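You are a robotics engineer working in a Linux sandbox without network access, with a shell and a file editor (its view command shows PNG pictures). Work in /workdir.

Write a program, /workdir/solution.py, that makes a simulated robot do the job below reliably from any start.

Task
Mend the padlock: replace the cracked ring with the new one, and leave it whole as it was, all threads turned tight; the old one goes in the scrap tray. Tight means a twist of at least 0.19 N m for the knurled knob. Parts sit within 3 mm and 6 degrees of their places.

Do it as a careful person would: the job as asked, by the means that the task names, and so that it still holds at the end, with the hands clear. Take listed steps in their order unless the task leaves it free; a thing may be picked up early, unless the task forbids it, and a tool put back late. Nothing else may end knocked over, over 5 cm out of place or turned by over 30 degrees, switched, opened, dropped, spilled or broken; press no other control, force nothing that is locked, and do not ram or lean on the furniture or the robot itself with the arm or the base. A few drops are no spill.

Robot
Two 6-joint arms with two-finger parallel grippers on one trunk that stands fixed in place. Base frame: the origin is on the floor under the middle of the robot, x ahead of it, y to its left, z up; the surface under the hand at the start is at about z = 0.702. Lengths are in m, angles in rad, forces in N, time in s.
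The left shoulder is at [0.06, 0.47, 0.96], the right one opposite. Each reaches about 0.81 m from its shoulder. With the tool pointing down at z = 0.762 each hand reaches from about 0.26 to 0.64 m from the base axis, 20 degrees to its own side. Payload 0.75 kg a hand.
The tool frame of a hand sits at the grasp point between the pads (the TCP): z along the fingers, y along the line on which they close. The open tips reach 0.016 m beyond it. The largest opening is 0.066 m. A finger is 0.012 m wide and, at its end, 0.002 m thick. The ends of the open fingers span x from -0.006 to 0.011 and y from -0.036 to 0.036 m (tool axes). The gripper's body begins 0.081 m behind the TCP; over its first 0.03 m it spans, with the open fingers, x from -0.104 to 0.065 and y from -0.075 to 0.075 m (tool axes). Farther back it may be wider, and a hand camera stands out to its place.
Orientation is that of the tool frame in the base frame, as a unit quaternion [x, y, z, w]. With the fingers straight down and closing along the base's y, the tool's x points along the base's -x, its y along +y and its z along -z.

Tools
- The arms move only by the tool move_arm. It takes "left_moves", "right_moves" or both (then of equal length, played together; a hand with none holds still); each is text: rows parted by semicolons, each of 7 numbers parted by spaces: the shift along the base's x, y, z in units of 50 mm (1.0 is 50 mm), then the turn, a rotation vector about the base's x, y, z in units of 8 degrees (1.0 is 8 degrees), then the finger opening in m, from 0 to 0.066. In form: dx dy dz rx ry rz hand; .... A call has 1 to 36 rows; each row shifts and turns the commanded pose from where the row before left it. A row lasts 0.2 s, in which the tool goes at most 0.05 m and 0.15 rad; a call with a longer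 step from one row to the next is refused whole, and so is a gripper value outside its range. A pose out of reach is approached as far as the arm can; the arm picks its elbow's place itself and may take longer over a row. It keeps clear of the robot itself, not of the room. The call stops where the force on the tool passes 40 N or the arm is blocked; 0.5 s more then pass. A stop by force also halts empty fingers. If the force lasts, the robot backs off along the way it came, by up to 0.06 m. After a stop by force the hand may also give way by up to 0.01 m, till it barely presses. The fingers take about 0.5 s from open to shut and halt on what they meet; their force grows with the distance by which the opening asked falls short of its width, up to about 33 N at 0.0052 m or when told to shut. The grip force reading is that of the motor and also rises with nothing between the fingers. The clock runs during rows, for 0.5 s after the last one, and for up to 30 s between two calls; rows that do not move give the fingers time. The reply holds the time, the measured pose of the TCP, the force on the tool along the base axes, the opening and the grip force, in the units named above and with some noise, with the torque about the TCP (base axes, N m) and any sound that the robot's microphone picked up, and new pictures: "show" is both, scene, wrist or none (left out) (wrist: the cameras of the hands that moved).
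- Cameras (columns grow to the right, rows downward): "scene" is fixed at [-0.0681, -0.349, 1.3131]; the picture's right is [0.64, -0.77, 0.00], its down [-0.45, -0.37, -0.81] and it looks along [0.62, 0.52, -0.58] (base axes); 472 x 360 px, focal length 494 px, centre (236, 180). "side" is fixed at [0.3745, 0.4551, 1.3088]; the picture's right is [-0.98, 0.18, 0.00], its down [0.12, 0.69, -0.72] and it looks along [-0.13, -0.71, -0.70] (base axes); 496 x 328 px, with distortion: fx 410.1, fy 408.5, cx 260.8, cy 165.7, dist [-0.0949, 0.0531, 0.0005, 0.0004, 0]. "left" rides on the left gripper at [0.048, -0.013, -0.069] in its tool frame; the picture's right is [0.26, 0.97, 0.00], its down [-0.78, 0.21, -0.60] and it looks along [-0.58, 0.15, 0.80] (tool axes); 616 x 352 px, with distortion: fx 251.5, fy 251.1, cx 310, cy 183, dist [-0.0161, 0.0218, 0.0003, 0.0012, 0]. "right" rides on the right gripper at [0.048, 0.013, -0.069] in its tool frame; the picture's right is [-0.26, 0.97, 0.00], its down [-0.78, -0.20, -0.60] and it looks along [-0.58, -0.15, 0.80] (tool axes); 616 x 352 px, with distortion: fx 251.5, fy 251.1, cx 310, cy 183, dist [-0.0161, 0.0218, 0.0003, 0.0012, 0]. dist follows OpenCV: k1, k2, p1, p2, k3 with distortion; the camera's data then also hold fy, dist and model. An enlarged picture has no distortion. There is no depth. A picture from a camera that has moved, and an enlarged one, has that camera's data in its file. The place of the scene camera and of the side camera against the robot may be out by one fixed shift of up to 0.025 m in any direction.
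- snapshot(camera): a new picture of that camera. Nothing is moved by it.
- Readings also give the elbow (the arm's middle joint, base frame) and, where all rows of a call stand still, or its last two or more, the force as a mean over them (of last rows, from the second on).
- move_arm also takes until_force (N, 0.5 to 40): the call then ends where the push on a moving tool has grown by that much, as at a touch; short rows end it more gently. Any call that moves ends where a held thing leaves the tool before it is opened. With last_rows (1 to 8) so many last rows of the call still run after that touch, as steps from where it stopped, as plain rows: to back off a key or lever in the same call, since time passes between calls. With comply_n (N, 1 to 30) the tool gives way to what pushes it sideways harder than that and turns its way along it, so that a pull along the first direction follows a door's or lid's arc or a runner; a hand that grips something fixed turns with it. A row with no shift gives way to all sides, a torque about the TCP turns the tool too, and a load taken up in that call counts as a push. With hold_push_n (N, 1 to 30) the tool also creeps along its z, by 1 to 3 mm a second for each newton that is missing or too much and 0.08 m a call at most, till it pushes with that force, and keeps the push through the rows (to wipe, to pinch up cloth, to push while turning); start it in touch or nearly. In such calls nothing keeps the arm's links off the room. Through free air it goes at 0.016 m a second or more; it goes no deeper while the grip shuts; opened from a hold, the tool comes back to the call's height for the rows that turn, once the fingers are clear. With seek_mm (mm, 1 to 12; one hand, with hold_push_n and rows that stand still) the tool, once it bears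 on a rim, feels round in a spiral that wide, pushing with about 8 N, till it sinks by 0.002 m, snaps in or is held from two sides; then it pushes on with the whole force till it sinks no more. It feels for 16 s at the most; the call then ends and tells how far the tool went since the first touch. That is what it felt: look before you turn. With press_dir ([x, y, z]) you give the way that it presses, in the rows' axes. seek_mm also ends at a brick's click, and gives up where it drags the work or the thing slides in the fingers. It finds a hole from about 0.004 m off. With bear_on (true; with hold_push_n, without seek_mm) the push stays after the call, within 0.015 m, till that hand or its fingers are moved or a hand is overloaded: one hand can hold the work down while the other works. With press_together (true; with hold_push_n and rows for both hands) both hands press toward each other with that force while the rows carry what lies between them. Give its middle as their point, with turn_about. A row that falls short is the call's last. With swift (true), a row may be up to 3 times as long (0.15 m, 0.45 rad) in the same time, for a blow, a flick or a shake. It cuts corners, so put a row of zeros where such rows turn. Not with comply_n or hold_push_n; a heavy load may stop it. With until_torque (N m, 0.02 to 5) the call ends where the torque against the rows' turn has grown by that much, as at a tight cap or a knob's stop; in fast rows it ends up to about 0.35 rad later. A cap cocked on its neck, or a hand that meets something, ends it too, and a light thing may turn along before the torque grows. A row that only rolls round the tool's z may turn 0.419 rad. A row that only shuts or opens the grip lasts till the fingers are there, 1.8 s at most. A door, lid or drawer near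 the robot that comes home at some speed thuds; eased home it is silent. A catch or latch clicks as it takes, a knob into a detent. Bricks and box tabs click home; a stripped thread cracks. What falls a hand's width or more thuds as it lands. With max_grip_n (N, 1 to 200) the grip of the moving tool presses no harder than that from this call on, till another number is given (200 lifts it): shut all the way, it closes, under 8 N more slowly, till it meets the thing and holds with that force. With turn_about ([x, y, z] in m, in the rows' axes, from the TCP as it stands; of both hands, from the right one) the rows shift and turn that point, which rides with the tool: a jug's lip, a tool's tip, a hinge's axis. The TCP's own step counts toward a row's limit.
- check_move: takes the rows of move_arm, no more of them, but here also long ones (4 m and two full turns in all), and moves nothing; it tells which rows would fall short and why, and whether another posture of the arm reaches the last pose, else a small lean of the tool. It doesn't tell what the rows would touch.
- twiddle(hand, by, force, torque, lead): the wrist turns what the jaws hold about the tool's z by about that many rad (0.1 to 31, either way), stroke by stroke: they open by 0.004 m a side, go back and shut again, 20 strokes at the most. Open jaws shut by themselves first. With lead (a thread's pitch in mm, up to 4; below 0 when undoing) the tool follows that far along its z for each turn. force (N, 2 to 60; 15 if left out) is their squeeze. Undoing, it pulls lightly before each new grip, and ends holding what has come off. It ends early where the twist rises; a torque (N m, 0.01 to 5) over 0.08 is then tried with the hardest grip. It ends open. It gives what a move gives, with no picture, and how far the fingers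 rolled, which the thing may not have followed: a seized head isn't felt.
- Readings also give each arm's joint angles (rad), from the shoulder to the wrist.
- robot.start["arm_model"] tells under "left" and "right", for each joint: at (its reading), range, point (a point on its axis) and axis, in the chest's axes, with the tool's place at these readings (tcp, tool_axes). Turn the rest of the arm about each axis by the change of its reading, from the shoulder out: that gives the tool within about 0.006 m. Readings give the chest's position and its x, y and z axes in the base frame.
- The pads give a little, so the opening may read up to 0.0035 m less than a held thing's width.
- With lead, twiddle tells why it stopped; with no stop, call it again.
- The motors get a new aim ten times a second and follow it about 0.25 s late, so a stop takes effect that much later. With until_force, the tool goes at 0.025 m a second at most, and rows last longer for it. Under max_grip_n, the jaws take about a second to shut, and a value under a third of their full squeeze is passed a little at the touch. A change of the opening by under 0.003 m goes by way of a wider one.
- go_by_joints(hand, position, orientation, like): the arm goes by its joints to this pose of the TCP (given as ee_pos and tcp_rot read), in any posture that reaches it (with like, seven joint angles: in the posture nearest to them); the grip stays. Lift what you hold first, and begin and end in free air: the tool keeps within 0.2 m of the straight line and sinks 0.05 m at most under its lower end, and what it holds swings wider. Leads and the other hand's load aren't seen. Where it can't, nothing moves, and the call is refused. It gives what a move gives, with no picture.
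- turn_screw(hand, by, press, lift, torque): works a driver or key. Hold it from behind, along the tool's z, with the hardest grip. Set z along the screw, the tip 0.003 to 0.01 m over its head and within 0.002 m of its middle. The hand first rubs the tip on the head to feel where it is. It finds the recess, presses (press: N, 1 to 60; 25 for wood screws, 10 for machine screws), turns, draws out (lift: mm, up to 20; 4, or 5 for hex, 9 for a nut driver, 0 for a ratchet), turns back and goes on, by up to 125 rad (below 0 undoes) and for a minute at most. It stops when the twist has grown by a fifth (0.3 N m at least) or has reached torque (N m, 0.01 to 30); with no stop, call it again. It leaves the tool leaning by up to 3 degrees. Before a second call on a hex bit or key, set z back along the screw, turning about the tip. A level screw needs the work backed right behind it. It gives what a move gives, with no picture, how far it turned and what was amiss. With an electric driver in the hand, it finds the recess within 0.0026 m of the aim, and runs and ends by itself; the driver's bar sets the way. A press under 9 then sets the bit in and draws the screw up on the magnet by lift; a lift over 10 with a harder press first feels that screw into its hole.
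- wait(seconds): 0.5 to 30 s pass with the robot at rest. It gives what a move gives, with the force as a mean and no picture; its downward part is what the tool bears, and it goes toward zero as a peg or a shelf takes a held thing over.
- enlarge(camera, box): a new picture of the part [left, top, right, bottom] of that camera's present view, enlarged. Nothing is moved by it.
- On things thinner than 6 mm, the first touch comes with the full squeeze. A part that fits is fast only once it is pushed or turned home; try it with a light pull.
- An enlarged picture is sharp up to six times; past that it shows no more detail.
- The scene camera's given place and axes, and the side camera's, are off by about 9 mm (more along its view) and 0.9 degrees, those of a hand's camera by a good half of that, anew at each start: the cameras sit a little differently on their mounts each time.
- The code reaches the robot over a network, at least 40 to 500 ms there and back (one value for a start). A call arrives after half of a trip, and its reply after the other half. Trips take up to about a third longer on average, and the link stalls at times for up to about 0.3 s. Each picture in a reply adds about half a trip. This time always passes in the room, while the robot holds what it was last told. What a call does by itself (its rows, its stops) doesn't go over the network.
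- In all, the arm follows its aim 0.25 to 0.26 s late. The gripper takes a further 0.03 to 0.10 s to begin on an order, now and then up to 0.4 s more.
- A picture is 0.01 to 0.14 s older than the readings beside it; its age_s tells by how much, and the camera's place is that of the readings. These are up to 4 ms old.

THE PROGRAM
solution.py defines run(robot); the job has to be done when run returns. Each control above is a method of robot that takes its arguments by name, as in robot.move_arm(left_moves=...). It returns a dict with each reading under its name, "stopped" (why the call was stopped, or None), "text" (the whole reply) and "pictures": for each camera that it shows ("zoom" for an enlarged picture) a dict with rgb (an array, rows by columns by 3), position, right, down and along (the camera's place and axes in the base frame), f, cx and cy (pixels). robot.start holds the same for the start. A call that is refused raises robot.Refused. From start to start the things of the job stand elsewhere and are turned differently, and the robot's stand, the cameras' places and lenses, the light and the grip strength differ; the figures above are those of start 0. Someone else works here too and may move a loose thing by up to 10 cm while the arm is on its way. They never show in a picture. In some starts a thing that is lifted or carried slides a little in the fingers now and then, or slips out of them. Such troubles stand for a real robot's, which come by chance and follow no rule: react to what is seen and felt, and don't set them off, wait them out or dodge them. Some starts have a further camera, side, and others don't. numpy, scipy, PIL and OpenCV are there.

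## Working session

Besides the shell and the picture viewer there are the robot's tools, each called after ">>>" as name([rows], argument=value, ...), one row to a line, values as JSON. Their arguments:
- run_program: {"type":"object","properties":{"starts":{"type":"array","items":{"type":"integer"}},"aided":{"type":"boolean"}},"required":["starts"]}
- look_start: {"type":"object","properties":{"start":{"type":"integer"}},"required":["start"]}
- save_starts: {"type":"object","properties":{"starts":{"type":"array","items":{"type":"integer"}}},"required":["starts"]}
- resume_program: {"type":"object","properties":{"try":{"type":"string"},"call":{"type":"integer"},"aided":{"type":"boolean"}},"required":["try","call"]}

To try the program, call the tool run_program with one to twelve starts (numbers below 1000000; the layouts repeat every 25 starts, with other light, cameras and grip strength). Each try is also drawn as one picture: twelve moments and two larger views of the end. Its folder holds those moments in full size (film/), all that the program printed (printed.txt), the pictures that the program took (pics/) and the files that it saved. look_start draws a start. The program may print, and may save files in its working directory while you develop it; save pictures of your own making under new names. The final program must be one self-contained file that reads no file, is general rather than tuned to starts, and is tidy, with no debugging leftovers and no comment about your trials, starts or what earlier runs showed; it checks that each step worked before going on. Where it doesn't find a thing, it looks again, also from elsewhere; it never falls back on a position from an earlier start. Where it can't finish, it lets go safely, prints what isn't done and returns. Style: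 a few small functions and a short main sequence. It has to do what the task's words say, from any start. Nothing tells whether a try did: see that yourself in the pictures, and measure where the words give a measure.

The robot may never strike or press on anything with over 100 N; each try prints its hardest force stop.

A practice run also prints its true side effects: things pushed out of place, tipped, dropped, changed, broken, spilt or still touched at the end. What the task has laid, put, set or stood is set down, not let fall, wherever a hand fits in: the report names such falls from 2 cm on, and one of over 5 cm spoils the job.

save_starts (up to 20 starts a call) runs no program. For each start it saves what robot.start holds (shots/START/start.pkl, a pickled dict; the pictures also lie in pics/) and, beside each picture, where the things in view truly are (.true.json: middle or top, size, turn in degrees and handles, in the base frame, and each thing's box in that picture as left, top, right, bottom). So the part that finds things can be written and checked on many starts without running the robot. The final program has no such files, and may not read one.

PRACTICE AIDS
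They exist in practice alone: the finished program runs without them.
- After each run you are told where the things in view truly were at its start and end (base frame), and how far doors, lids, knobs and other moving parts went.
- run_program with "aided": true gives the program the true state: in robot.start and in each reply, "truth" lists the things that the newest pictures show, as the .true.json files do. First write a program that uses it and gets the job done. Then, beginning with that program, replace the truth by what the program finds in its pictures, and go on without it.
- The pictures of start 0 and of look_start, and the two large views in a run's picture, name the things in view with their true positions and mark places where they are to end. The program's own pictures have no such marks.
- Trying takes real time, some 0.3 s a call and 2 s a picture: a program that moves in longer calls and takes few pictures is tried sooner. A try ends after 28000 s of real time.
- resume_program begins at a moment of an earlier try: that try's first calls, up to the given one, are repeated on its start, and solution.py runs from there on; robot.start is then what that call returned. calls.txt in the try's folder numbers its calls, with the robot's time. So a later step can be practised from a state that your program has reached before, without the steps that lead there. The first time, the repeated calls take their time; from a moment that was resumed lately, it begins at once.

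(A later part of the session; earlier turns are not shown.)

```bash
cd /workdir && cat dev/p1_shapes.py dev/p2_vision.py
```

```text
"""Mend the letter padlock: knob off, end plate off, change the top ring, end plate on, knob on and tight.

Unless said otherwise, poses are in the board's frame: the origin on its top under the spindle, x toward the pin."""
import functools
import itertools

import cv2
import numpy as np
from numpy.linalg import inv, norm
from scipy.spatial import ConvexHull
from scipy.spatial.transform import Rotation

MM, DEG, QUARTER = 0.001, np.pi / 180, np.pi / 2
OPEN = 0.066


class Trouble(Exception):
    """A step did not work."""


# ---------------------------------------------------------------- poses and shapes

def pose(shift=(0, 0, 0), turn=(0, 0, 0)):
    """4x4 pose from a shift and a rotation vector."""
    T = np.eye(4)
    T[:3, :3], T[:3, 3] = cv2.Rodrigues(np.array(turn, float))[0], shift
    return T


def carry(T, points):
    return np.asarray(points) @ T[:3, :3].T + T[:3, 3]


def gap(a, b):
    """Shift and rotation vector that lead from pose a to pose b."""
    return np.r_[b[:3, 3] - a[:3, 3], Rotation.from_matrix(b[:3, :3] @ a[:3, :3].T).as_rotvec()]


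def moved(T, step):
    """Pose T shifted, and turned about its own origin, by a step as gap gives it."""
    out = pose(turn=step[3:]) @ T
    out[:3, 3] = T[:3, 3] + step[:3]
    return out


def raised(T, height):
    return pose([0, 0, height]) @ T


def spun(angle):
    return pose(turn=[0, 0, angle])


def pitched(angle):
    return pose(turn=[0, angle, 0])


def lean(T):
    return np.arccos(np.clip(T[..., 2, 2], -1, 1))


def spread(*sigmas):
    return np.diag(np.square(sigmas))


def ramp(value, low, high):
    return np.clip((value - low) / (high - low), 0, 1)


def loop(x0, x1, half, radius, z):
    """Outline of a rectangle with rounded corners at height z; sizes in mm."""
    corners = [(x1 - radius, half - radius), (x0 + radius, half - radius),
               (x0 + radius, radius - half), (x1 - radius, radius - half)]
    return np.array([[x + radius * np.cos(a), y + radius * np.sin(a), z] for k, (x, y) in enumerate(corners)
                     for a in np.linspace(k, k + 1, 11) * np.pi / 2]) * MM


def circle(radius, z, x=0):
    return loop(x - radius, x + radius, radius, radius, z)


TINTS = {
    'wood': lambda r, g, b: np.maximum(ramp(r - b, 25, 45) * ramp(g - b - .3 * (r - b), 0, 8) * ramp(g / r, 1.1, 1.03)
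                                       * ramp(b / r, .17, .3), ramp(np.minimum(r, g), 185, 205)),
    'brass': lambda r, g, b: ramp(r, 35, 60) * ramp(g / r, .4, .5) * ramp(g / r, 1.05, .95) * ramp(b / r, .36, .24),
    'blue': lambda r, g, b: ramp(b / g, 1.15, 1.4) * ramp(b / r, 1.05, 1.4),
    'red': lambda r, g, b: ramp(r / g, 1.2, 1.45) * ramp(g - b - .3 * (r - b), 4, -4),
    'steel': lambda r, g, b: ramp(g / r, .5, .62) * ramp(g / r, 1.3, 1.1) * ramp(b / r, .2, .35) * ramp(b / r, 1.4, 1.15),
    'dark': lambda r, g, b: ramp(r, 110, 60),
    'any': lambda r, g, b: 0 * r + .5,
}


class Shape:
    """A convex body, which in pictures may consist of several convex parts.

    Rims are further edges, each with +1 if it shows whole from above, -1 if from below, else 0. Edges are looked for
    only above the given z; on a body with two faces, above means toward the camera."""

    def __init__(self, tint, layers, rims=(), above=-1.0, parts=()):
        self.tint, self.points, self.rims, self.above, self.parts = tint, np.vstack(layers), rims, above, parts or [self]
        self.planes = np.unique(ConvexHull(self.points).equations.round(6), axis=0)
        self.size, self.core = np.ptp(self.points, axis=0), self.points * [0.62, 0.62, 0]

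    def beyond(self, T, points):
        """How far each point lies outside each face of the body at pose T."""
        return carry(inv(T), points) @ self.planes[:, :3].T + self.planes[:, 3]


def distance(points, bodies):
    """Distance of each point from the nearest of the bodies, each a shape with its pose."""
    return np.min([shape.beyond(T, points).max(axis=-1) for shape, T, *_ in bodies], axis=0)


def box(xs, ys, zs):
    return Shape('any', [[[x * MM, y * MM, z * MM] for x in xs for y in ys for z in zs]])


BOARD = Shape('wood', [loop(-85, 85, 170, 0, z) for z in (-10, 0)])
BOARD_TOP = Shape('wood', [BOARD.points], [(loop(-18.5, 56.6, 18.5, 0, 9.5), 1)], above=-0.1 * MM)
POCKET = box((-36, 73), (-36, 36), (-200, 9.5))
GROUND = [(shape, np.eye(4)) for shape in (POCKET, box((-85, 85), (-170, 170), (-200, 0)), box((-900, 900), (-900, 900), (-200, -10)))]
SHELF = box((168, 900), (-900, 900), (90, 260))
TRUNK = box((-900, 168), (-900, 900), (0, 940))     # in the base frame
TRAY = Shape('red', [loop(-x, x, x - 5, r, z) for x, r, z in ((38, 3, -11), (41.5, 5.5, -8.5), (42.7, 8.4, 10.7))])
TRAY_WALLS = [box((39.5 * s, 42.5 * s), (-37.5, 37.5), (-11, 11)) for s in (1, -1)] + [
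    box((-42.5, 42.5), (34.5 * s, 37.5 * s), (-11, 11)) for s in (1, -1)]
TRAY_FLOOR = box((-42.5, 42.5), (-37.5, 37.5), (-11, -7))
STUD_TOP = 79 * MM
FRAME = [Shape('brass', [loop(-17.8, 55.8, 17.8, 11.4, z) for z in (9.5, 12)], above=11 * MM),
         Shape('any', [circle(17.7, 12), circle(17.7, 46.8), circle(16.5, 48)], above=13 * MM),
         Shape('any', [circle(6, z, 44) for z in (12, 61)], above=13 * MM),
         Shape('any', [circle(2.9, z, 44) for z in (61, 69)], above=62 * MM),
         Shape('any', [circle(6, z) for z in (48, 61)], above=49 * MM),
         Shape('any', [circle(3.8, 61), circle(3.8, 77.7), circle(2.7, 79)], above=62 * MM)]
RING = Shape('blue', [circle(r, z * s) for r, z in ((17.7, 4.8), (16.5, 6)) for s in (1, -1)],
             [(circle(r, 4.8 * s)[::way], s) for r, way in ((7.2, 1), (17.7, -1)) for s in (1, -1)], 4 * MM)
PLATE = Shape('brass', [loop(-36.8, 36.8, 17.8, 11.4, z) for z in (-4, 4)],
              [(circle(4.4, 4 * s, x), s) for x in (25, -19) for s in (1, -1)])
HEAD = Shape('any', [circle(r, z) for r, z in ((9.4, -4.6), (13.5, -2.6), (13.5, 7.8), (10.75, 11))],
             [(circle(r, z), up) for r, z, up in ((9.4, -4.6, 0), (13.5, -2.6, 0), (13.5, 7.8, 0), (10.75, 11, 1))])
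NECK = Shape('any', [circle(9, -11), circle(9, -4.6)], [(circle(r, -11), -1) for r in (9, 4.2)])
KNOB = Shape('steel', [HEAD.points[44:], circle(9, -11)], parts=[HEAD, NECK])
FINGERS = [Shape('dark', [np.array([[9, -.08, 16], [9, 1.6, 16], [-1.05, -.08, 16], [-1.05, 1.6, 16], [18.75, 4.5, -34],
                                    [18.75, 23.75, -34], [-17.8, 4.5, -34], [-30, 24, -34]]) * [MM, s * MM, MM]],
                 above=-6 * MM) for s in (1, -1)]
KNUCKLES = [Shape('dark', [[[x * MM, s * y * MM, z * MM] for y in (3, 26) for x, z in
                            ((19, -32), (28, -38), (31, -47), (27, -80), (-36, -80), (-36, -40))]]) for s in (1, -1)]


# ---------------------------------------------------------------- pictures

class Picture:
    """An undistorted picture with its camera's pose and the bodies (shape, pose, margin) that stand in its view."""

    def __init__(self, data):
        rgb, self.f, self.bodies, self.earlier, self.streaks = data['rgb'], data['f'], [], None, {}
        self.centre, self.size = np.array([data['cx'], data['cy']]) - 0.5, np.array(rgb.shape[1::-1])
        if 'dist' in data:
            lens = np.array([[self.f, 0, self.centre[0]], [0, self.f, self.centre[1]], [0, 0, 1]])
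            rgb = cv2.undistort(rgb, lens, np.array(data['dist']))
        self.rgb = cv2.GaussianBlur(rgb.astype(np.float32), (0, 0), 0.6)
        axes = np.array([data['right'], data['down'], data['along']]).T
        self.pose = pose(data['position'], Rotation.from_matrix(axes).as_rotvec())

    def project(self, points):
        seen = carry(inv(self.pose), points)
        return seen[..., :2] / np.maximum(seen[..., 2:], 2 * MM) * self.f + self.centre

    def colours(self, pixels):
        pixels = np.clip(pixels, 0, self.size - 1).astype(np.float32)
        return cv2.remap(self.rgb, pixels, None, cv2.INTER_LINEAR)

    def clear(self, points, bodies):
        """Whether none of the bodies stands between the camera and each of the points."""
        clear = np.ones(points.shape[:-1], bool)
        for shape, T, margin in bodies:
            eye = shape.beyond(T, self.pose[:3, 3])
            closing = eye - shape.beyond(T, points[clear]) + 1e-12
            crossing = (eye - margin) / closing
            enters = np.where(closing > 0, crossing, 0).max(axis=-1, initial=0)
            clear[clear] = enters > np.where(closing < 0, crossing, 1).min(axis=-1, initial=1)
        return clear

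    def sees(self, points, more=()):
        """Whether the points are in the picture with no body before them."""
        seen = (abs(self.project(points) - self.size / 2) < self.size / 2 - 3).all(axis=-1)
        seen[seen] = self.clear(points[seen], [*self.bodies, *more])
        return seen

    def agreement(self, pixels, normals, blur):
        """How clearly, from -1 to 1, edges run through the pixels across the normals, the picture being blurred that much."""
        blur = 1.3 ** round(np.log(max(blur, 0.7)) / np.log(1.3))
        if blur not in self.streaks:
            smooth = cv2.GaussianBlur(np.sqrt(self.rgb + 10), (0, 0), blur) * blur
            slope = cv2.Sobel(smooth, -1, 1, 0) + 1j * cv2.Sobel(smooth, -1, 0, 1)
            self.streaks[blur] = (slope ** 2).sum(axis=2) / ((abs(slope) ** 2).sum(axis=2) + 2)
        column, row = np.moveaxis(np.clip(np.rint(pixels), 0, self.size - 1).astype(int), -1, 0)
        return (self.streaks[blur][row, column] @ (normals @ [1, -1j]) ** 2).real / (len(normals) + 5)

    def changed(self, points):
        """How much, from 0 to 1, the points look different from what an earlier picture from the same place showed."""
        if self.earlier is None:
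            return 0
        now, pixels = self.colours(self.project(points)), self.earlier.project(points)
        differences = [norm(np.sqrt(now + 10) - np.sqrt(self.earlier.colours(pixels + shift) + 10), axis=-1)
                       for shift in itertools.product((-1, 0, 1), repeat=2)]
        return ramp(np.min(differences, axis=0), 0.8, 2.5) * self.earlier.sees(points)


def tinted(name, colours):
    return TINTS[name](*np.moveaxis(colours + 4, -1, 0))


def trace(pic, T, path, side=1):
    """Points every few pixels round a closed path on a thing at pose T, with their normals in the picture."""
    path = np.vstack([path, path[0]])
    steps = np.diff(pic.project(carry(T, path)), axis=0)
    run = np.r_[0, np.cumsum(np.minimum(norm(steps, axis=1), 900) + 1e-9)]
    at = np.arange(0.5, run[-1], min(4, run[-1] / 24 + 0.1))
    normals = steps[np.searchsorted(run, at) - 1] @ [[0, -side], [side, 0]]
    return np.array([np.interp(at, run, c) for c in path.T]).T, normals / (norm(normals, axis=1)[:, None] + 1e-12)


def outline(pic, T, shape):
    """Points on the silhouette and the facing rims of a shape at pose T, with normals that lead out of it."""
    eye, rows = (inv(T) @ pic.pose)[:3, 3], []
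    for part in shape.parts:
        order = cv2.convexHull(pic.project(carry(T, part.points)).astype(np.float32), returnPoints=False)[:, 0]
        face = round(eye[2] / norm(eye)) if len(part.rims) > 1 else 1
        for path, up in (part.points[order], None), *part.rims:
            points, normals = trace(pic, T, path, up or 1)
            screens = [(other, T, 0.3 * MM) for other in shape.parts if other is not part]
            screens += [] if up is None or (eye[2] - path[0, 2]) * up > 0 else [(part, T, -0.05 * MM)]
            keep = ((points[:, 2] * face > part.above) | (face == 0)) & pic.clear(carry(T, points), screens)
            rows.append(np.hstack([carry(T, points), normals])[keep])
    return np.hsplit(np.vstack(rows), [3])


def edges(pic, tint, pixels, normals, reach):
    """Offsets along the normals of the best edge within reach (pixels), and whether there is one."""
    along = np.arange(-reach - 2, reach + 2.1, 0.5)
    lines = pixels[:, None] + along[:, None] * normals[:, None]
    across = (normals @ [[0, 1], [-1, 0]])[:, None]
    colour = sum(pic.colours(lines + k * across) for k in (-1, 0, 1)) / 3
    slope, inside = norm(colour[:, 5:-3] - colour[:, 3:-5], axis=2), tinted(tint, colour)
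    peak = (slope >= np.roll(slope, 1, 1)) & (slope >= np.roll(slope, -1, 1)) & (slope > 6)
    peak[:, [0, -1]] = False
    near = np.exp(-(along[4:-4] / reach) ** 2)
    score = peak * np.sqrt(slope) * near * (0.1 + inside[:, :-8]) * (1.4 - inside[:, 8:])
    row, best = np.arange(len(score)), np.maximum(score.argmax(axis=1), 1)
    a, b, c = (slope[row, best + k] for k in (-1, 0, 1))
    return along[4 + best] + np.clip(0.25 * (a - c) / (a - 2 * b + c - 1e-6), -.5, .5), score.max(axis=1) > 0


def sightings(pic, pieces, reach):
    """Visible outline points of shapes at their poses, with normals, the offsets of their edges and which have one."""
    rows = [np.zeros((0, 7))]
    for shape, T in pieces:
        points, normals = outline(pic, T, shape)
        keep = pic.sees(points, [(other, at, 0.3 * MM) for other, at in pieces if other is not shape])
        if keep.any():
            found = edges(pic, shape.tint, pic.project(points[keep]), normals[keep], reach)
            rows.append(np.column_stack([points[keep], normals[keep], *found]))
    rows = np.vstack(rows)
    return rows[:, :3], rows[:, 3:5], rows[:, 5], rows[:, 6] > 0


def fit(pic, pieces, T, doubt, reach, step=np.zeros(6)):
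    """Fit a thing (shapes with their poses on it) to the picture's edges. T and the covariance doubt are the guess.

    Gives the step from T in the thing's own frame, the covariance that is left and the share of its outline found."""
    left, share, grain = doubt, 0.0, max(1, pic.f / 400)
    for reach in grain * np.geomspace(reach, 2.5, 2 + int(2 * np.log(reach / 2.5))):
        now = T @ pose(step[:3], step[3:])
        points, normals, offset, found = sightings(pic, [(shape, now @ at) for shape, at in pieces], reach)
        if len(points) < 12:
            return step, doubt, 0.0
        pixels = pic.project(points)
        nudges = [T @ pose(s[:3], s[3:]) @ inv(now) for s in step + 1e-5 * np.eye(6)]
        slopes = np.array([((pic.project(carry(n, points)) - pixels) * normals).sum(1) for n in nudges]).T / 1e-5
        wanted = offset + slopes @ step
        for width in reach * np.array([1, .6, .4, .3, .3]):
            weight = found / (1 + ((wanted - slopes @ step) / width) ** 2) ** 2 / (0.8 + reach / 8) ** 2
            left = inv(inv(doubt) + slopes.T @ (slopes * weight[:, None]))
            step = left @ slopes.T @ (weight * wanted)
        good = found & (abs(wanted - slopes @ step) < 1.2 * grain)
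        share = good.sum() / (len(good) + 5)
    DEBUG(pic, pixels, good)  #dev
    return step, left, share


def square(half, cell):
    """Points of a level grid round the origin."""
    count = int(half / cell)
    return np.mgrid[-count:count + 1, -count:count + 1, :1][..., 0].transpose(1, 2, 0) * cell


def match(pics, shape, centre, half, turns):
    """Level poses within half (x, y) of the centre at which the shape stands out by its tint or as a change, best first."""
    def mean(area):
        sums = [cv2.filter2D(layer, -1, area / area.sum())[near] for layer in (votes, views)]
        return sums[0] / (sums[1] + 0.5)

    cell, rim, radius = shape.size[0] / 60 + MM, shape.size[1] / 6, norm(shape.size[:2]) / 2
    grid, around = square(max(half) + radius + rim, cell) + centre, square(radius + rim, cell)
    near, top = (abs(grid - centre)[..., :2] < half).all(axis=-1), grid + [0, 0, shape.points[:, 2].max()]
    votes, views, scores = 0.0, 0.0, []
    for pic in pics:
        colours, seen = pic.colours(pic.project(top)), pic.sees(top)
        more = tinted('red', colours) + 3 * tinted('brass', colours) if shape is BOARD else 2 * pic.changed(top)
        votes, views = votes + (2 * tinted(shape.parts[0].tint, colours) + more - 1) * seen, views + seen
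    for turn in turns:
        out = shape.beyond(raised(spun(turn), MM), around).max(axis=-1)
        scores.append((mean(out < 0) - mean((out >= 0) & (out < rim))) / 2)
    scores, spots = np.array(scores), grid[near]
    while scores.max() > 0.12:
        turn, spot = np.unravel_index(scores.argmax(), scores.shape)
        NOTE('match', thing=shape.tint, score=scores.max(), T=pose(spots[spot], [0, 0, turns[turn]]))  #dev
        yield pose(spots[spot], [0, 0, turns[turn]])
        scores[:, norm(spots - spots[spot], axis=1) < 1.5 * radius] = 0


def read_letters(pic, T, known):
    """The pose T of a ring, turned so that the letters A to H run upright from its x axis; None if they can't be read.

    If they are known to do so roughly, less of them has to be made out."""
    def strokes(band):
        return cv2.GaussianBlur(band, (0, 0), 1) - cv2.blur(np.tile(band, 3), (21, 1))[:, 360:720]

    def likeness(flip, turn):
        wanted = np.roll(np.rot90(letters, 2 * flip), turn, 1) * seen
        expected = known and not flip and abs(turn) < 20
        enough = seen.mean() > (0.1 if expected else 0.19)
        return enough * (shown * wanted).sum() / (norm(shown) * norm(wanted) + 1e-6) + 0.12 * expected

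    angle, z = np.meshgrid(np.arange(360) * DEG, np.linspace(4.1, -4.1, 28) * MM)
    outward = np.dstack([np.cos(angle), np.sin(angle), 0 * z])
    points = carry(T, outward * RING.size[0] / 2 + z[..., None] * [0, 0, 1])
    rays = pic.pose[:3, 3] - points
    seen = pic.sees(points) & ((outward @ T[:3, :3].T * rays).sum(axis=2) > 0.15 * norm(rays, axis=2))
    letters = np.zeros(z.shape, np.float32)
    for k, letter in enumerate('ABCDEFGH'):
        cv2.putText(letters, letter, (45 * k + 11, 24), cv2.FONT_HERSHEY_SIMPLEX, 1, 1, 4)
    letters, shown = strokes(letters), strokes(pic.colours(pic.project(points))[..., 1]) * seen
    score, flip, turn = max((likeness(flip, turn), flip, turn) for flip in (0, 1) for turn in range(-180, 180))
    NOTE('letters', score=float(score), flip=flip, turn=turn, seen=seen.mean())  #dev
    return T @ spun(turn * DEG) @ pose(turn=[flip * np.pi, 0, 0]) if score > 0.62 else None


def credit(pic, shape, T, colour=0.5, blur=0.3 * MM, shifts=np.zeros((1, 3))):
    """How well, up to 1, the picture shows the edges of a shape at pose T, for each of some small shifts.

    The wrong colour takes that share of it away."""
    (points, normals), core = outline(pic, T, shape), carry(T, shape.core[::4])
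    seen, core = pic.sees(points), core[pic.sees(core)]
    if not len(core) or not seen.any():
        return np.zeros(len(shifts))
    some = np.flatnonzero(seen)[::seen.sum() // 150 + 1]
    offsets = (pic.project(T[:3, 3] + shifts) - pic.project(T[:3, 3]))[:, None]
    edge = pic.agreement(pic.project(points[some]) + offsets, normals[some], blur * pic.f / norm(gap(T, pic.pose)[:3]))
    tint = tinted(shape.tint, pic.colours(pic.project(core) + offsets)).mean(axis=1)
    return edge * ramp(seen.mean(), 0, 0.5) * (1 - colour * ramp(tint, 0.5, 0))


def slide(pic, shape, T, slack):
    """The pose T, shifted level by up to slack to where the shape shows best."""
    shifts = square(slack, MM).reshape(-1, 3)
    return pose(shifts[credit(pic, shape, T, blur=0.8 * MM, shifts=shifts).argmax()]) @ T


def refine(pic, shape, T, doubt, reach=8, axes=np.eye(4)):
    """Pose of a shape fitted from the guess T, whose doubt is given along the axes of another pose."""
    about = pose(T[:3, 3] - axes[:3, 3]) @ axes
    step = fit(pic, [(shape, inv(about) @ T)], about, doubt, reach)[0]
    return about @ pose(step[:3], step[3:]) @ inv(about) @ T
```

```bash
cd /workdir && cat dev/devhead.py dev/devtail.py; cat l.sh; ls; ls dev; grep -n -i -E "TROUBLE" /tmp/l1??.txt | cut -c1-160
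```

```text
import pickle, traceback
_LOG=[]
class Rec:
    def __init__(s,robot):
        s.robot=robot; s.start=robot.start; s.Refused=robot.Refused; s.resumed=robot.start['time']>1
        if s.resumed: s.start=pickle.load(open('/workdir/runs/%s/log.pkl'%open('/workdir/dev/resume.txt').read().split()[0],'rb'))[0][2]
        _LOG.append(('start',{},s.start))
    def __getattr__(s,n):
        f=getattr(s.robot,n)
        def g(**k):
            r=f(**k); _LOG.append((n,k,r)); return r
        return g
def NOTE(n,**k): _LOG.append(('note',k,{'text':n}))
def DEBUG(pic,pixels,good): _LOG.append(('dots',dict(pixels=pixels.astype('f'),good=good),{'text':''}))
def TRUTH(name):
    for n,k,r in _LOG[::-1]:
        for t in r.get('truth') or []:
            if t['name']==name: return t
_SKIP=[]
def _plain(d): return {k:v for k,v in d.items() if k not in('robot','lens','reply','shape','grasps','grasp','seat','arms','arm','things','knob','plate','old','new','tray','survey','views','viewed','attitudes','least_credit','leeway','blocked')}
def SAVE(b,step,things):
    import copy
    views={a.name:[dict(p.__dict__,bodies=[],streaks={}) for p in a.views] for a in b.arms}
    _LOG.append(('dots0',dict(views=views,viewed={a.name:[(_SHAPES().index(s),T,m) for s,T,m in a.viewed] for a in b.arms},**copy.deepcopy(dict(step=(step.__name__,[t.name for t in things]),bench=_plain(b.__dict__),arm=b.arm and b.arm.name,arms=[_plain(a.__dict__) for a in b.arms],things=[_plain(t.__dict__) for t in b.things]))),{'text':''}))
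def _SHAPES(): return [BOARD,POCKET,TRAY,RING,PLATE,KNOB]+TRAY_WALLS+[TRAY_FLOOR]+FRAME+FINGERS+KNUCKLES
def RESTORE(b):
    if not b.robot.resumed: return False
    run,call=open('/workdir/dev/resume.txt').read().split();c=0;S=None
    L=pickle.load(open('/workdir/runs/%s/log.pkl'%run,'rb'));c=L[0][1].get('first',0)
    for n,k,r in L[1:]:
        if n not in('note','dots','dots0'): c+=1
        if n=='dots0' and c==int(call) and 'step' in k: S=k
    _LOG[0][1]['first']=int(call)
    b.__dict__.update(S['bench']);b.arm=[a for a in b.arms if a.name==S['arm']][0]
    b.arms.sort(key=lambda a:a.name!=S['arms'][0]['name'])
    for o,d in zip(b.arms+b.things,S['arms']+S['things']): o.__dict__.update({k:v for k,v in d.items() if k not in('sag','weight')})
    for a in b.arms:
        a.viewed=[(_SHAPES()[i],T,m) for i,T,m in S['viewed'][a.name]]
        for d in (S['views'] or {}).get(a.name,[]):
            p=Picture.__new__(Picture);p.__dict__.update(d);a.views.append(p)
    _SKIP.append(S['step']);return True
def SKIP(step,things):
    if _SKIP and _SKIP[0]==(step.__name__,[t.name for t in things]): _SKIP.clear()
    return bool(_SKIP)
def _pp(p): return p and dict(p.__dict__,rgb=p.rgb.astype('f2'),streaks={},earlier=_pp(p.earlier),bodies=[(_SHAPES().index(s),P,m) for s,P,m in p.bodies])
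def SEEK(b,thing,pics,at,n=[0]):
    n[0]+=1
    if n[0]>14: return
    import copy
    _LOG.append(('dots0',dict(seek=thing.name,at=at,pics=[_pp(p) for p in pics],frame=b.frame,things=copy.deepcopy([_plain(t.__dict__) for t in b.things])),{'text':''}))

_run=run
def run(robot):
    try: _run(Rec(robot))
    except Exception as e: print('CRASH',repr(e),[(f.name,f.lineno) for f in traceback.extract_tb(e.__traceback__)][2:])
    finally: pickle.dump(_LOG,open('log.pkl','wb'))
#!/bin/bash
python3 /workdir/dev/log.py "$@" | grep -v '# follow\|# learn\|frame T\|# lower ' | sed 's/move_arm //; s/  */ /g' | cut -c1-${W:-190}
__pycache__
a1.py
a2.py
a3.py
a4.py
a5.py
a6.py
a7.py
a8.py
b1.py
b10.py
b11.py
b2.py
b3.py
b4.py
b5.py
b6.py
b7.py
b8.py
b9.py
dev
l.sh
mk.sh
mont.py
pics
runs
shots
solution.py
start0
summ.py
summ2.py
tile.py
v
T4.pkl
T4b.pkl
ba.py
bmove.py
body.py
c1.py
c2.py
c3.py
cal6.pkl
calls.py
devhead.py
devtail.py
ed.py
ev1.py
ev2.py
ev3.py
ev4.py
ev5.py
ev6.py
exp2.py
exp3.py
exp4.py
exp5.py
exp_base.py
grab.py
jlog.py
keep.py
loc
log.py
lows.py
mkseeks.py
mock.py
mock3.py
moves.py
off.py
old_core.py
ov.py
p1_shapes.py
p2_vision.py
p3_arm.py
p4_bench.py
p5_job.py
pulls.py
resume.txt
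rp.py
seeks
show.py
sk.py
sk2.py
slips.py
tr1.py
tr2.py
tr3.py
tr4.py
trays.pkl
tw.py
util.py
v10
v18
v19
v22
v25
v7
x1.py
x2.py
x3.py
x4.py
x5.py
x6.py
/tmp/l100.txt:202:135 # TROUBLE why=stopped in row 17 (right hand): the held thing left the tool; the commanded pose is now the measured one
/tmp/l100.txt:222:159 # TROUBLE why=the end plate is not seen clearly
/tmp/l100.txt:415:274 # TROUBLE why=stopped in row 16 (right hand): the held thing left the tool; the commanded pose is now the measured one
/tmp/l101.txt:337:228 # TROUBLE why=the new ring does not go over the spindle
/tmp/l101.txt:520:342 # TROUBLE why=the knob is not where it should be
/tmp/l101.txt:590:389 # TROUBLE why=stopped in row 8 (right hand): the held thing left the tool; the commanded pose is now the measured one
/tmp/l104.txt:188:128 # TROUBLE why=the fingers did not meet the end plate squarely
/tmp/l108.txt:566:359 # TROUBLE why=something is in the way of the hand
/tmp/l109.txt:405:260 # TROUBLE why=the knob does not go over the spindle
/tmp/l110.txt:336:231 # TROUBLE why=the end plate does not go over the spindle
/tmp/l111.txt:596:382 # TROUBLE why=the fingers did not meet the knob squarely
```

```bash
cd /workdir && sed -n 200,226p /tmp/l100.txt | cut -c1-170; echo ------; sed -n 495,522p /tmp/l101.txt | cut -c1-170; echo ------; sed -n 545,568p /tmp/l108.txt | cut -c1-170
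```

```text
134 # held step=[-0.8 -0.1 0.3][ -0.6 -1.4 -179.9]
135 262.4 r [0.4698, -0.1362, 0.7901] F [-1.8, -1.9, 0.7] M [0.01, -0.02, -0.04] g 0.0 25.6 j3 1.19 j6 -0.90 stopped in row 17 (right hand): the held thing left the tool;
135 # TROUBLE why=stopped in row 17 (right hand): the held thing left the tool; the commanded pose is now the measured one
135 # STEP step=set_aside thing=end plate
136 263.4 r [0.4691, -0.135, 0.7905] F [-2.04, -1.48, 0.61] M [-0.04, 0.02, -0.03] g 0.006 0.1 j3 1.19 j6 -0.91 
137 264.4 r [0.4661, -0.1377, 0.8039] F [-0.8, -0.3, -2.6] M [0.0, -0.05, -0.03] g 0.006 0.1 j3 1.18 j6 -0.92 
138 265.4 r [0.4637, -0.1386, 0.8184] F [0.9, 2.1, -1.1] M [-0.04, 0.01, -0.01] g 0.006 0.1 j3 1.18 j6 -0.93 
139 go_by_joints 266.1 r [0.4648, -0.1386, 0.8184] F [2.8, 2.4, -0.6] M [0.01, 0.04, 0.02] g 0.006 0.0 j3 1.18 j6 -0.93 
140 272.2 r [0.4534, -0.108, 0.8168] F [-2.2, -3.0, 0.3] M [0.0, 0.01, 0.02] g 0.066 0.0 j3 1.07 j6 1.91 
142 277.5 r [0.4493, -0.1663, 0.8163] F [1.5, 2.3, 0.1] M [-0.05, -0.01, -0.02] g 0.066 0.1 j3 1.53 j6 -0.43 
144 282.7 r [0.4907, -0.1389, 0.8181] F [-3.6, -1.3, 0.2] M [-0.04, 0.02, -0.01] g 0.066 0.1 j3 1.04 j6 -2.46 
145 # inspect thing=end plate share=0.7184 T=[ 40. -55.9 10.9] yaw -61.6 tilt 9.4
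146 301.8 r [0.4643, -0.1079, 0.7739] F [2.2, 1.0, -0.4] M [0.02, -0.02, 0.01] g 0.042 0.1 j3 1.23 j6 -1.42 
148 # inspect thing=end plate step=[ 0.4 -0.4 -0.9][-0. 0.1 0.6] share=0.8287 T=[ 40.3 -56.3 10.1] yaw -61.1 tilt 9.4
149 306.6 r [0.4668, -0.1141, 0.7749] F [0.4, 0.7, 0.8] M [-0.01, 0.05, 0.01] g 0.0501 0.2 j3 1.25 j6 -2.07 
151 # inspect thing=end plate step=[-0.7 1.2 -0.4][-0. 0.1 -0. ] share=0.818 T=[ 39.6 -55.1 9.7] yaw -61.1 tilt 9.4
152 315.4 r [0.4653, -0.1133, 0.7707] F [0.1, -0.6, -2.2] M [0.02, 0.0, 0.03] g 0.042 0.0 j3 1.24 j6 1.59 
153 316.4 r [0.4668, -0.1126, 0.7716] F [-0.3, -0.4, -1.0] M [0.02, 0.0, 0.04] g 0.042 0.1 j3 1.24 j6 1.69 
155 # inspect thing=end plate step=[ 0.3 -1.1 0.4][-0.3 -0.1 0.7] share=0.8073 T=[ 40. -56.2 10. ] yaw -60.4 tilt 9.1
156 325.2 r [0.4622, -0.112, 0.7877] F [-3.0, -2.6, -0.1] M [-0.01, -0.02, 0.04] g 0.0501 0.1 j3 1.24 j6 -2.06 
157 326.1 r [0.4626, -0.1132, 0.7716] F [-3.4, -1.1, 2.5] M [0.0, 0.02, 0.05] g 0.0501 0.0 j3 1.24 j6 -2.06 
159 # inspect thing=end plate step=[-0.3 1.2 0. ][ 0.1 0.2 -0.5] share=0.8225 T=[ 39.7 -55. 10.1] yaw -60.9 tilt 9.3
159 # TROUBLE why=the end plate is not seen clearly
159 # STEP step=set_aside thing=end plate
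160 327.4 r [0.4628, -0.1132, 0.7706] F [-2.57, -1.1, 0.96] M [0.01, -0.01, 0.06] g 0.056 0.0 j3 1.23 j6 -2.06 
161 328.4 r [0.4636, -0.1143, 0.7903] F [0.1, -0.3, -2.2] M [0.02, -0.04, 0.01] g 0.056 0.1 j3 1.23 j6 -2.01 
162 329.3 r [0.4651, -0.1143, 0.8119] F [3.5, 2.2, -2.1] M [0.03, -0.06, 0.0] g 0.056 0.1 j3 1.23 j6 -1.97 
------
328 555.9 r [0.4237, 0.0022, 0.828] F [0.3, -0.5, -1.4] M [0.0, 0.04, -0.06] g 0.026 33.2 j3 0.58 j6 -2.59 
329 # inspect thing=knob step=[-1.4 -0.5 -1.4][-4. 10.1 0.1] share=0.5749 T=[ -1.3 -1.1 106. ] yaw -158.8 tilt 10.7
329 # held step=[-1.1 -0.2 0.5][ -0.1 -10.9 -0.1]
329 # settle miss=[ 1.9 2.1 -11.5][ 0. 0.2 -0.2]
330 557.8 r [0.4241, 0.0031, 0.8173] F [-3.0, -5.2, 0.2] M [-0.04, 0.0, 0.02] g 0.026 32.9 j3 0.57 j6 -2.59 
330 # settle miss=[ 1.5 1.2 -0. ][ 0.2 0.1 -0.1]
331 559.1 r [0.4247, 0.0037, 0.8108] F [3.5, 5.1, 0.0] M [0.02, 0.05, -0.03] g 0.026 32.8 j3 0.59 j6 -2.59 
331 # settle miss=[0.9 0.6 5.8][-0. 0.3 -0.1]
332 560.2 r [0.4241, 0.0028, 0.811] F [4.0, 5.2, -1.8] M [-0.03, 0.04, 0.01] g 0.026 32.9 j3 0.58 j6 -2.59 
332 # settle miss=[1.5 1.5 5.6][ 0.2 0.1 -0. ]
333 561.3 r [0.4244, 0.0034, 0.8122] F [1.1, -0.1, -2.1] M [0.0, -0.02, 0.01] g 0.026 33.0 j3 0.60 j6 -2.59 
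333 # settle miss=[1.2 0.9 4.4][-0.1 0.4 -0.1]
334 562.4 r [0.4249, 0.0039, 0.8146] F [4.5, 5.4, -1.9] M [-0.01, 0.02, 0.01] g 0.026 33.1 j3 0.60 j6 -2.59 
334 # settle miss=[0.6 0.4 0. ][-0.4 0.6 -0.1]
335 563.5 r [0.425, 0.0045, 0.81] F [-3.0, -5.3, 0.6] M [0.01, 0.04, -0.03] g 0.026 33.1 j3 0.59 j6 -2.59 
336 564.6 r [0.4257, 0.0049, 0.8093] F [-1.1, -2.1, 3.0] M [-0.01, 0.05, -0.01] g 0.026 33.1 j3 0.57 j6 -2.59 
336 # lowered miss=[-0.1 -0.6 0.8][-0.2 0.4 -0. ]
337 568.1 r [0.4273, 0.0035, 0.8094] F [-2.4, -2.5, 2.5] M [0.05, -0.01, 0.05] g 0.0255 33.0 j3 0.58 j6 2.60 
337 # started T=[ 2.5 -0.2 87.3] yaw -96.5 tilt 0.6
338 569.2 r [0.4282, 0.0047, 0.812] F [2.7, 3.1, -1.1] M [0.02, 0.05, -0.03] g 0.0255 32.5 j3 0.55 j6 2.61 
339 570.3 r [0.4273, 0.0038, 0.8124] F [-1.82, -2.5, -0.23] M [0.01, -0.02, 0.0] g 0.0407 0.0 j3 0.55 j6 2.61 
340 571.8 r [0.4266, 0.0024, 0.8377] F [0.0, -0.6, -1.1] M [0.0, 0.0, -0.01] g 0.0405 0.1 j3 0.48 j6 2.61 
340 # STEP step=screw_on thing=knob
341 575.5 r [0.4254, 0.0015, 0.8305] F [3.2, 3.5, -1.1] M [0.05, 0.0, -0.04] g 0.0405 0.1 j3 0.49 j6 -2.58 
342 # inspect thing=knob step=[ 7.2 4.7 -2.4][ 0. -0. -0.] share=0.0662 T=[ 9.7 4.5 84.9] yaw -0.0 tilt 0.0
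342 # TROUBLE why=the knob is not where it should be
342 # STEP step=screw_on thing=knob
343 576.8 r [0.4253, 0.0015, 0.8307] F [2.22, 2.72, -0.74] M [0.06, -0.03, -0.01] g 0.0465 0.0 j3 0.49 j6 -2.59 
------
349 554.0 r [0.4723, -0.0528, 0.7915] F [3.5, 4.1, -1.7] M [0.0, 0.02, -0.03] g 0.0409 0.0 j3 0.74 j6 -2.57 
349 # settle miss=[2.3 2.3 8.8][-1. 1. -0.]
350 555.3 r [0.4732, -0.052, 0.7939] F [4.5, 4.1, -0.3] M [-0.04, 0.01, -0.03] g 0.0409 0.0 j3 0.76 j6 -2.57 
350 # settle miss=[1.4 1.6 6.4][-1.6 1.6 -0. ]
351 556.3 r [0.4721, -0.0534, 0.7941] F [-4.4, -3.7, 0.8] M [-0.02, -0.01, -0.04] g 0.0409 0.1 j3 0.66 j6 -2.58 
351 # settle miss=[2.6 2.9 6.3][ 0.2 -0.2 -0.1]
352 557.4 r [0.4727, -0.0519, 0.7933] F [1.1, 1.3, 0.1] M [0.0, 0.03, 0.0] g 0.0406 0.0 j3 0.68 j6 -2.57 
352 # settle miss=[2. 1.4 7. ][-0.4 0.2 -0. ]
353 558.4 r [0.4738, -0.0522, 0.7921] F [4.3, 5.0, -1.6] M [0.02, 0.04, 0.02] g 0.0409 0.1 j3 0.69 j6 -2.57 
353 # settle miss=[0.9 1.7 8.3][-0.4 0.8 -0.1]
354 559.4 r [0.4734, -0.0527, 0.7933] F [3.3, 4.6, 0.3] M [-0.02, -0.02, 0.02] g 0.0409 0.2 j3 0.71 j6 -2.57 
354 # settle miss=[1.3 2.3 7.1][-0.7 1. -0.1]
355 560.4 r [0.4735, -0.0527, 0.7943] F [3.4, 2.5, -0.5] M [-0.02, -0.04, 0.01] g 0.0409 0.0 j3 0.74 j6 -2.57 
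355 # settle miss=[1.1 2.3 6.1][-1.1 1.4 -0.1]
356 561.4 r [0.4726, -0.0515, 0.7946] F [4.7, 5.4, -1.8] M [-0.05, 0.01, -0.03] g 0.0409 0.0 j3 0.76 j6 -2.57 
356 # settle miss=[1.9 1.1 5.7][-1.8 1.6 -0. ]
357 562.4 r [0.4734, -0.0522, 0.7941] F [4.8, 4.7, -1.5] M [-0.01, 0.03, 0.03] g 0.0409 0.0 j3 0.78 j6 -2.57 
357 # settle miss=[1.1 1.9 6.2][-2. 2.2 -0.1]
358 563.4 r [0.4733, -0.0521, 0.7932] F [4.6, 4.4, -0.5] M [-0.02, 0.02, 0.04] g 0.0409 0.1 j3 0.80 j6 -2.57 
358 # settle miss=[1.2 1.8 7.1][-2.3 2.5 -0.1]
359 564.5 r [0.4732, -0.052, 0.7943] F [4.9, 4.8, -1.7] M [-0.03, 0.02, 0.01] g 0.0409 0.0 j3 0.82 j6 -2.57 
359 # TROUBLE why=something is in the way of the hand
359 # STEP step=screw_on thing=knob
360 565.3 r [0.4719, -0.0511, 0.7943] F [3.65, 3.66, -1.29] M [0.0, -0.06, -0.02] g 0.0469 0.1 j3 0.82 j6 -2.57 
```

```bash
cd /workdir && grep -h -n "# started" /tmp/l1??.txt | cut -c1-150; sed -n 380,412p /tmp/l109.txt | cut -c1-170; echo -----;  sed -n 585,600p /tmp/l111.txt | cut -c1-170
```

```text
537:357 # started T=[-0.7 0.6 86.5] yaw -100.5 tilt 0.2
488:324 # started T=[-0.9 3.2 88.4] yaw -96.2 tilt 1.0
513:337 # started T=[ 2.5 -0.2 87.3] yaw -96.5 tilt 0.6
668:438 # started T=[ 0.1 0.2 86.4] yaw -96.3 tilt 0.3
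374:236 # started T=[-0.6 0.2 86.9] yaw 173.2 tilt 0.7
369:238 # started T=[-0. -1.3 87. ] yaw 165.1 tilt 0.6
395:250 # started T=[-0.1 0.7 87.3] yaw 170.2 tilt 0.6
402:268 # started T=[ 1.4 -0.6 85.3] yaw 171.7 tilt 3.5
374:237 # started T=[ 0.7 -0.1 85.9] yaw 173.8 tilt 0.7
359:231 # started T=[ 0.9 -1.3 87.1] yaw 169.6 tilt 0.8
450:292 # started T=[-0.7 -0.1 86.5] yaw -102.3 tilt 0.5
473:303 # started T=[-0.4 -0.7 86.6] yaw 172.1 tilt 0.9
391:265 # started T=[ 0.3 -1. 87. ] yaw 166.5 tilt 0.3
461:301 # started T=[ 0.8 -1.1 86.9] yaw 165.9 tilt 1.3
244 385.1 l [0.467, 0.1802, 0.7687] F [0.0, 0.3, -2.7] M [0.02, -0.02, 0.0] g 0.026 32.7 j3 1.37 j6 -0.87 
244 # lifted pull=2.7
245 # inspect thing=knob step=[0.2 0.4 0.7][ 0.1 -0.3 0. ] share=0.6144 T=[-8.1 78.9 48.5] yaw -89.8 tilt 0.3
245 # held step=[-0.3 0.2 0.4][-0.4 -0.4 0.3]
246 392.9 l [0.4765, 0.1036, 0.8261] F [-2.7, 3.1, -0.9] M [0.07, -0.01, -0.02] g 0.026 33.3 j3 0.96 j6 2.65 
247 # inspect thing=knob step=[ 0.1 0. -0. ][0.3 0.1 0.2] share=0.6074 T=[ 0.6 0.8 106.3] yaw 107.5 tilt 0.4
247 # held step=[-0.3 0.1 0.5][-0. -0.3 -0.2]
247 # settle miss=[ 0.7 -2.4 -11.8][ 0.4 -0.3 1.8]
248 394.3 l [0.4792, 0.1005, 0.8156] F [-1.5, 1.6, 0.3] M [0.0, 0.01, -0.02] g 0.026 32.7 j3 0.96 j6 2.69 
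248 # settle miss=[-2. 0.7 -0. ][0.5 0.4 0. ]
249 395.2 l [0.477, 0.1007, 0.8153] F [-0.5, -0.5, -0.6] M [0.03, -0.06, -0.03] g 0.026 32.9 j3 0.96 j6 2.69 
249 # settle miss=[ 0.2 0.5 -0. ][ 0.3 -0.2 -0. ]
250 396.2 l [0.477, 0.1005, 0.8104] F [-3.2, 2.6, 1.3] M [0.0, 0.02, 0.03] g 0.026 33.2 j3 0.96 j6 2.69 
251 397.2 l [0.4777, 0.1003, 0.8104] F [-2.6, 3.2, 4.5] M [0.04, 0.07, 0.0] g 0.026 32.8 j3 0.96 j6 2.69 
251 # lowered miss=[-0.5 0.9 -2.5][ 0.4 -0.2 -0. ]
252 401.0 l [0.4788, 0.0989, 0.8104] F [-0.4, 0.3, 7.7] M [0.08, 0.12, 0.01] g 0.026 32.8 j3 0.95 j6 2.69 
253 401.9 l [0.4787, 0.0993, 0.8104] F [-1.0, 0.9, 4.8] M [0.01, 0.04, -0.02] g 0.026 32.9 j3 0.95 j6 2.69 
253 # lowered miss=[-1.5 1.9 -2.5][ 0.4 -0.1 -0.1]
254 405.7 l [0.4785, 0.0988, 0.8101] F [-1.3, 0.4, 6.9] M [-0.06, 0.02, 0.03] g 0.026 32.9 j3 0.94 j6 2.70 
255 406.7 l [0.4784, 0.099, 0.8102] F [0.1, 0.8, 5.0] M [0.02, 0.03, 0.06] g 0.026 33.5 j3 0.93 j6 2.69 
255 # lowered miss=[-1.2 2.2 -2.3][-0. -0.4 0.2]
256 410.5 l [0.4793, 0.0985, 0.8099] F [-0.3, 0.4, 6.2] M [-0.08, 0.02, 0.03] g 0.026 33.1 j3 0.93 j6 2.68 
257 411.4 l [0.4783, 0.0996, 0.81] F [-2.0, 1.0, 2.9] M [-0.04, -0.06, -0.03] g 0.026 33.0 j3 0.92 j6 2.69 
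257 # lowered miss=[-1.1 1.6 -2.1][-0.3 -0.8 0.2]
258 415.2 l [0.4768, 0.101, 0.8077] F [-2.5, 1.7, 6.8] M [0.04, -0.1, 0.0] g 0.026 32.9 j3 0.92 j6 2.70 
260 # TROUBLE why=the knob does not go over the spindle
260 # STEP step=screw_on thing=knob
261 416.4 l [0.4758, 0.1014, 0.8094] F [-0.8, 1.4, -1.5] M [0.02, -0.03, -0.01] g 0.026 32.4 j3 0.92 j6 2.70 
261 # pull step=[-1. 0.4 1.7][ 0.3 0.3 -0. ] pull=1.5
262 417.4 l [0.475, 0.1013, 0.8111] F [0.6, -0.5, -1.8] M [0.02, -0.06, 0.01] g 0.026 32.9 j3 0.91 j6 2.70 
262 # pull step=[-1.8 0.3 3.4][0.3 0.7 0. ] pull=1.8
263 418.4 l [0.4749, 0.1014, 0.8151] F [0.7, 0.4, -2.4] M [0.01, 0.01, 0.0] g 0.026 33.3 j3 0.90 j6 2.70 
263 # pull step=[-1.9 0.4 7.4][0.4 0.8 0. ] pull=2.4
-----
377 # settle miss=[-1.1 1.8 -4.8][-0.1 -0. 0.1]
378 562.3 l [0.4776, 0.0488, 0.8014] F [-4.7, 3.3, 0.8] M [-0.06, 0.03, -0.02] g 0.0414 0.1 j3 0.52 j6 2.53 
378 # settle miss=[-0.5 1.4 -0. ][-0.6 -0.5 0.1]
379 563.3 l [0.4784, 0.0484, 0.804] F [-1.1, 0.9, 0.1] M [0.01, 0.02, -0.05] g 0.0414 0.1 j3 0.51 j6 2.53 
379 # settle miss=[-1.3 1.8 -3. ][-0.6 -0.3 0.1]
380 564.3 l [0.478, 0.049, 0.8017] F [-3.5, 3.4, 0.6] M [-0.01, -0.01, 0.01] g 0.0414 0.1 j3 0.47 j6 2.53 
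380 # settle miss=[-0.9 1.1 -0. ][-1.1 -0.8 0.1]
381 565.3 l [0.4783, 0.0493, 0.8022] F [-1.7, 2.7, 0.0] M [-0.07, 0.03, 0.01] g 0.0414 0.0 j3 0.47 j6 2.53 
381 # settle miss=[-1.2 0.8 -0. ][-1.2 -0.7 0.1]
382 566.7 l [0.4787, 0.0476, 0.8103] F [-3.96, 3.77, 0.48] M [0.0, -0.15, 0.01] g 0.0258 33.2 j3 0.44 j6 2.53 
382 # closed miss=[-1.5 2.5 -9.3][-0.9 -0.7 0.1] opening=0.0258
382 # TROUBLE why=the fingers did not meet the knob squarely
382 # STEP step=screw_on thing=knob
383 567.7 l [0.479, 0.0476, 0.8094] F [-3.98, 4.05, 0.63] M [-0.08, 0.0, 0.02] g 0.0317 0.2 j3 0.42 j6 2.53 
384 568.7 l [0.4802, 0.0464, 0.8301] F [2.7, -2.5, -1.0] M [0.02, -0.01, 0.02] g 0.0317 0.1 j3 0.34 j6 2.53 
385 569.7 l [0.4823, 0.0442, 0.8615] F [0.7, -0.4, -0.7] M [0.02, 0.01, 0.02] g 0.0317 0.1 j3 0.24 j6 2.53 
```

```bash
cd /workdir && for f in /tmp/l1??.txt; do echo $f $(grep -A1 "inspect thing=knob" $f | grep "# held" | sed 's/.*step=//' | tr '\n' ' '); done; grep -n -E "# (pull|started)" /tmp/l101.txt /tmp/l100.txt | tail -30 | cut -c1-130; sed -n 535,546p /tmp/l108.txt | cut -c1-200
```

```text
/tmp/l100.txt [ 0.7 -0.2 2. ][ -0.8 0.2 -164.5] [ 0.3 -0.3 0.7][ -1.1 1.1 -161.6] [ 0.9 -0.4 3.6][-115.1 -91.4 43.3] [-0.1 -0.1 4.4][-40.6 -33.1 96.9] [ 0.9 -0.3 -0.8][ 0. 0.4 17.8] [ 0.3 -0.2 -0. ][-0.3 -0.4 0.1]
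/tmp/l101.txt [-1. -0.1 2.6][ -1.9 -0.7 -160.8] [ 0.6 -0.2 -1.2][ 0.9 0.1 150.5] [ 0.3 -0.2 -0.9][-0.2 0. 0.2] [-1.1 -0.2 0.5][ -0.1 -10.9 -0.1] [ 0.3 -0.1 2.1][ 4.7 99.7 5.3] [ 0.5 -0. 4.4][-71.2 -0.1 164.2] [-1. -0.2 -1.8][ -0.7 -0.2 -114.4] [-1.2 -0.2 -1.8][-0.4 -0.3 0.1]
/tmp/l102.txt [0. 0. 1.2][ 1.2 -0.2 107. ] [-0.3 0.1 -1.9][-0.2 0.2 48. ] [-0.6 -0.1 -1.2][ 0.7 0.2 -0.2]
/tmp/l103.txt [-0.5 0.1 -0.6][ 0.1 -0.2 102.2] [-0.1 0.1 -0.7][-0.1 -0.1 84.1] [-0.3 0.1 -0.5][ 0.2 -0.1 -0.2]
/tmp/l104.txt [-0.9 0.3 1.1][ -0.2 0.6 105.6] [ 0.2 0.2 -0.3][ -1.4 0.3 101.4] [ 0.3 0.1 -0.2][-0.3 0.5 0.1]
/tmp/l105.txt [-0.2 0.1 1.1][ 0.7 0.1 106.3] [ 0.8 0.2 -0.4][ 0.1 0.2 90.2] [ 0.8 0. -0.3][ 0.4 0.7 -0.2]
/tmp/l106.txt [ 0.1 0.2 -0.4][ 0.6 -0.2 108.5] [-0.1 0.3 -0.3][ -0.3 0.6 -18.1] [-0.1 0.3 -0.3][ 0.3 0.7 -0.4]
/tmp/l107.txt [-0.4 0.2 -0.1][ 0.4 0.4 106.6] [ 0.5 0.3 -2.6][-0.2 -0.4 84.2] [ 0.8 0.2 -2.6][ 0.3 0.8 -0.1]
/tmp/l108.txt [-1.1 -0.3 1.8][ -0.1 -0.3 -166.8] [-0. -0.3 0.4][ -1. -0.2 -138.4] [-0.2 -0.5 0.6][0.4 0.1 0.3]
/tmp/l109.txt [-1.1 0.1 -0.1][ 0.5 0. 105.3] [-0.3 0.2 0.4][-0.4 -0.4 0.3] [-0.3 0.1 0.5][-0. -0.3 -0.2] [-0.1 0.1 -0.5][ 0.1 0.4 137.8] [-0.3 0.1 -0.2][-0.3 0.2 -0.1]
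/tmp/l110.txt [-0.6 0.2 -0.7][ 0.1 0.6 102.2] [ 0.5 0.2 -0.9][-0. 0.2 6.5] [ 0.4 0.1 -0.8][0.1 0.2 0.1]
/tmp/l111.txt [ 0.2 0.5 -1.4][ 0.7 0.7 101.5] [0.1 0.3 1.8][-0. 0.9 83.7] [0.3 0.2 1.3][-0.1 0.7 0. ]
/tmp/l101.txt:150:112 # pull step=[-0.3 0.3 6.4][-0. 0.2 0.1] pull=6.2
/tmp/l101.txt:179:128 # pull step=[-0.6 0.2 7.2][-0.1 0.2 0.1] pull=1.8
/tmp/l101.txt:219:151 # pull step=[ 0.4 0.9 15.3][ 0.2 -0.1 0.3] pull=2.5
/tmp/l101.txt:256:173 # pull step=[-0.4 -0.9 9.3][-0.3 0.2 0.1] pull=2.5
/tmp/l101.txt:340:229 # pull step=[ 2.8 2.6 20.2][ 1.6 -1.2 0. ] pull=0.2
/tmp/l101.txt:488:324 # started T=[-0.9 3.2 88.4] yaw -96.2 tilt 1.0
/tmp/l101.txt:490:325 # pull step=[-0.3 -1.2 2.9][ 0. 0.2 -0. ] pull=1.2
/tmp/l101.txt:492:326 # pull step=[-1.1 -2.2 4.4][-0.2 0.4 -0.2] pull=2.5
/tmp/l101.txt:513:337 # started T=[ 2.5 -0.2 87.3] yaw -96.5 tilt 0.6
/tmp/l101.txt:550:366 # pull step=[-1.9 -2. 0.2][-0.6 0.5 0.1] pull=2
/tmp/l101.txt:552:367 # pull step=[-2.4 -2.4 4.2][-0.6 0.6 0.1] pull=2.3
/tmp/l101.txt:668:438 # started T=[ 0.1 0.2 86.4] yaw -96.3 tilt 0.3
/tmp/l100.txt:152:108 # pull step=[1.1 1.5 6.3][ 0.4 -0.2 0.2] pull=2.1
/tmp/l100.txt:196:132 # pull step=[-0.3 0.2 13.3][-0.1 0.1 0. ] pull=3.3
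/tmp/l100.txt:242:171 # pull step=[-0.9 -0.1 11.6][-0.2 0.4 -0.2] pull=3.9
/tmp/l100.txt:278:192 # pull step=[ 0. -0.2 9.1][-0.3 0.3 -0. ] pull=1.4
/tmp/l100.txt:537:357 # started T=[-0.7 0.6 86.5] yaw -100.5 tilt 0.2
344 # settle miss=[3.2 2.5 8.6][ 0.7 -0.5 -0.1]
345 549.8 r [0.4729, -0.0526, 0.8171] F [4.3, 5.2, -1.2] M [-0.04, 0.03, -0.02] g 0.0409 0.0 j3 0.64 j6 -2.57 
345 # settle miss=[1.9 2.2 0. ][ 0.2 0.4 -0.2]
345 # settle miss=[ 1.9 2.2 -16.7][ 0.2 0.4 -0.2]
346 551.0 r [0.4737, -0.0518, 0.7971] F [-0.5, -0.1, 0.4] M [-0.01, 0.03, -0.03] g 0.0409 0.0 j3 0.66 j6 -2.57 
346 # settle miss=[1. 1.3 3.3][-0.2 0.3 -0. ]
347 552.0 r [0.4732, -0.0524, 0.794] F [4.6, 3.8, -0.8] M [-0.01, 0.03, 0.01] g 0.0409 0.1 j3 0.68 j6 -2.57 
347 # settle miss=[1.5 1.9 6.4][-0.4 0.4 -0. ]
348 553.0 r [0.4725, -0.0529, 0.7929] F [3.6, 4.0, -1.4] M [-0.02, 0.05, 0.0] g 0.0409 0.0 j3 0.71 j6 -2.57 
348 # settle miss=[2.2 2.4 7.5][-0.6 0.7 -0. ]
349 554.0 r [0.4723, -0.0528, 0.7915] F [3.5, 4.1, -1.7] M [0.0, 0.02, -0.03] g 0.0409 0.0 j3 0.74 j6 -2.57 
349 # settle miss=[2.3 2.3 8.8][-1. 1. -0.]
```

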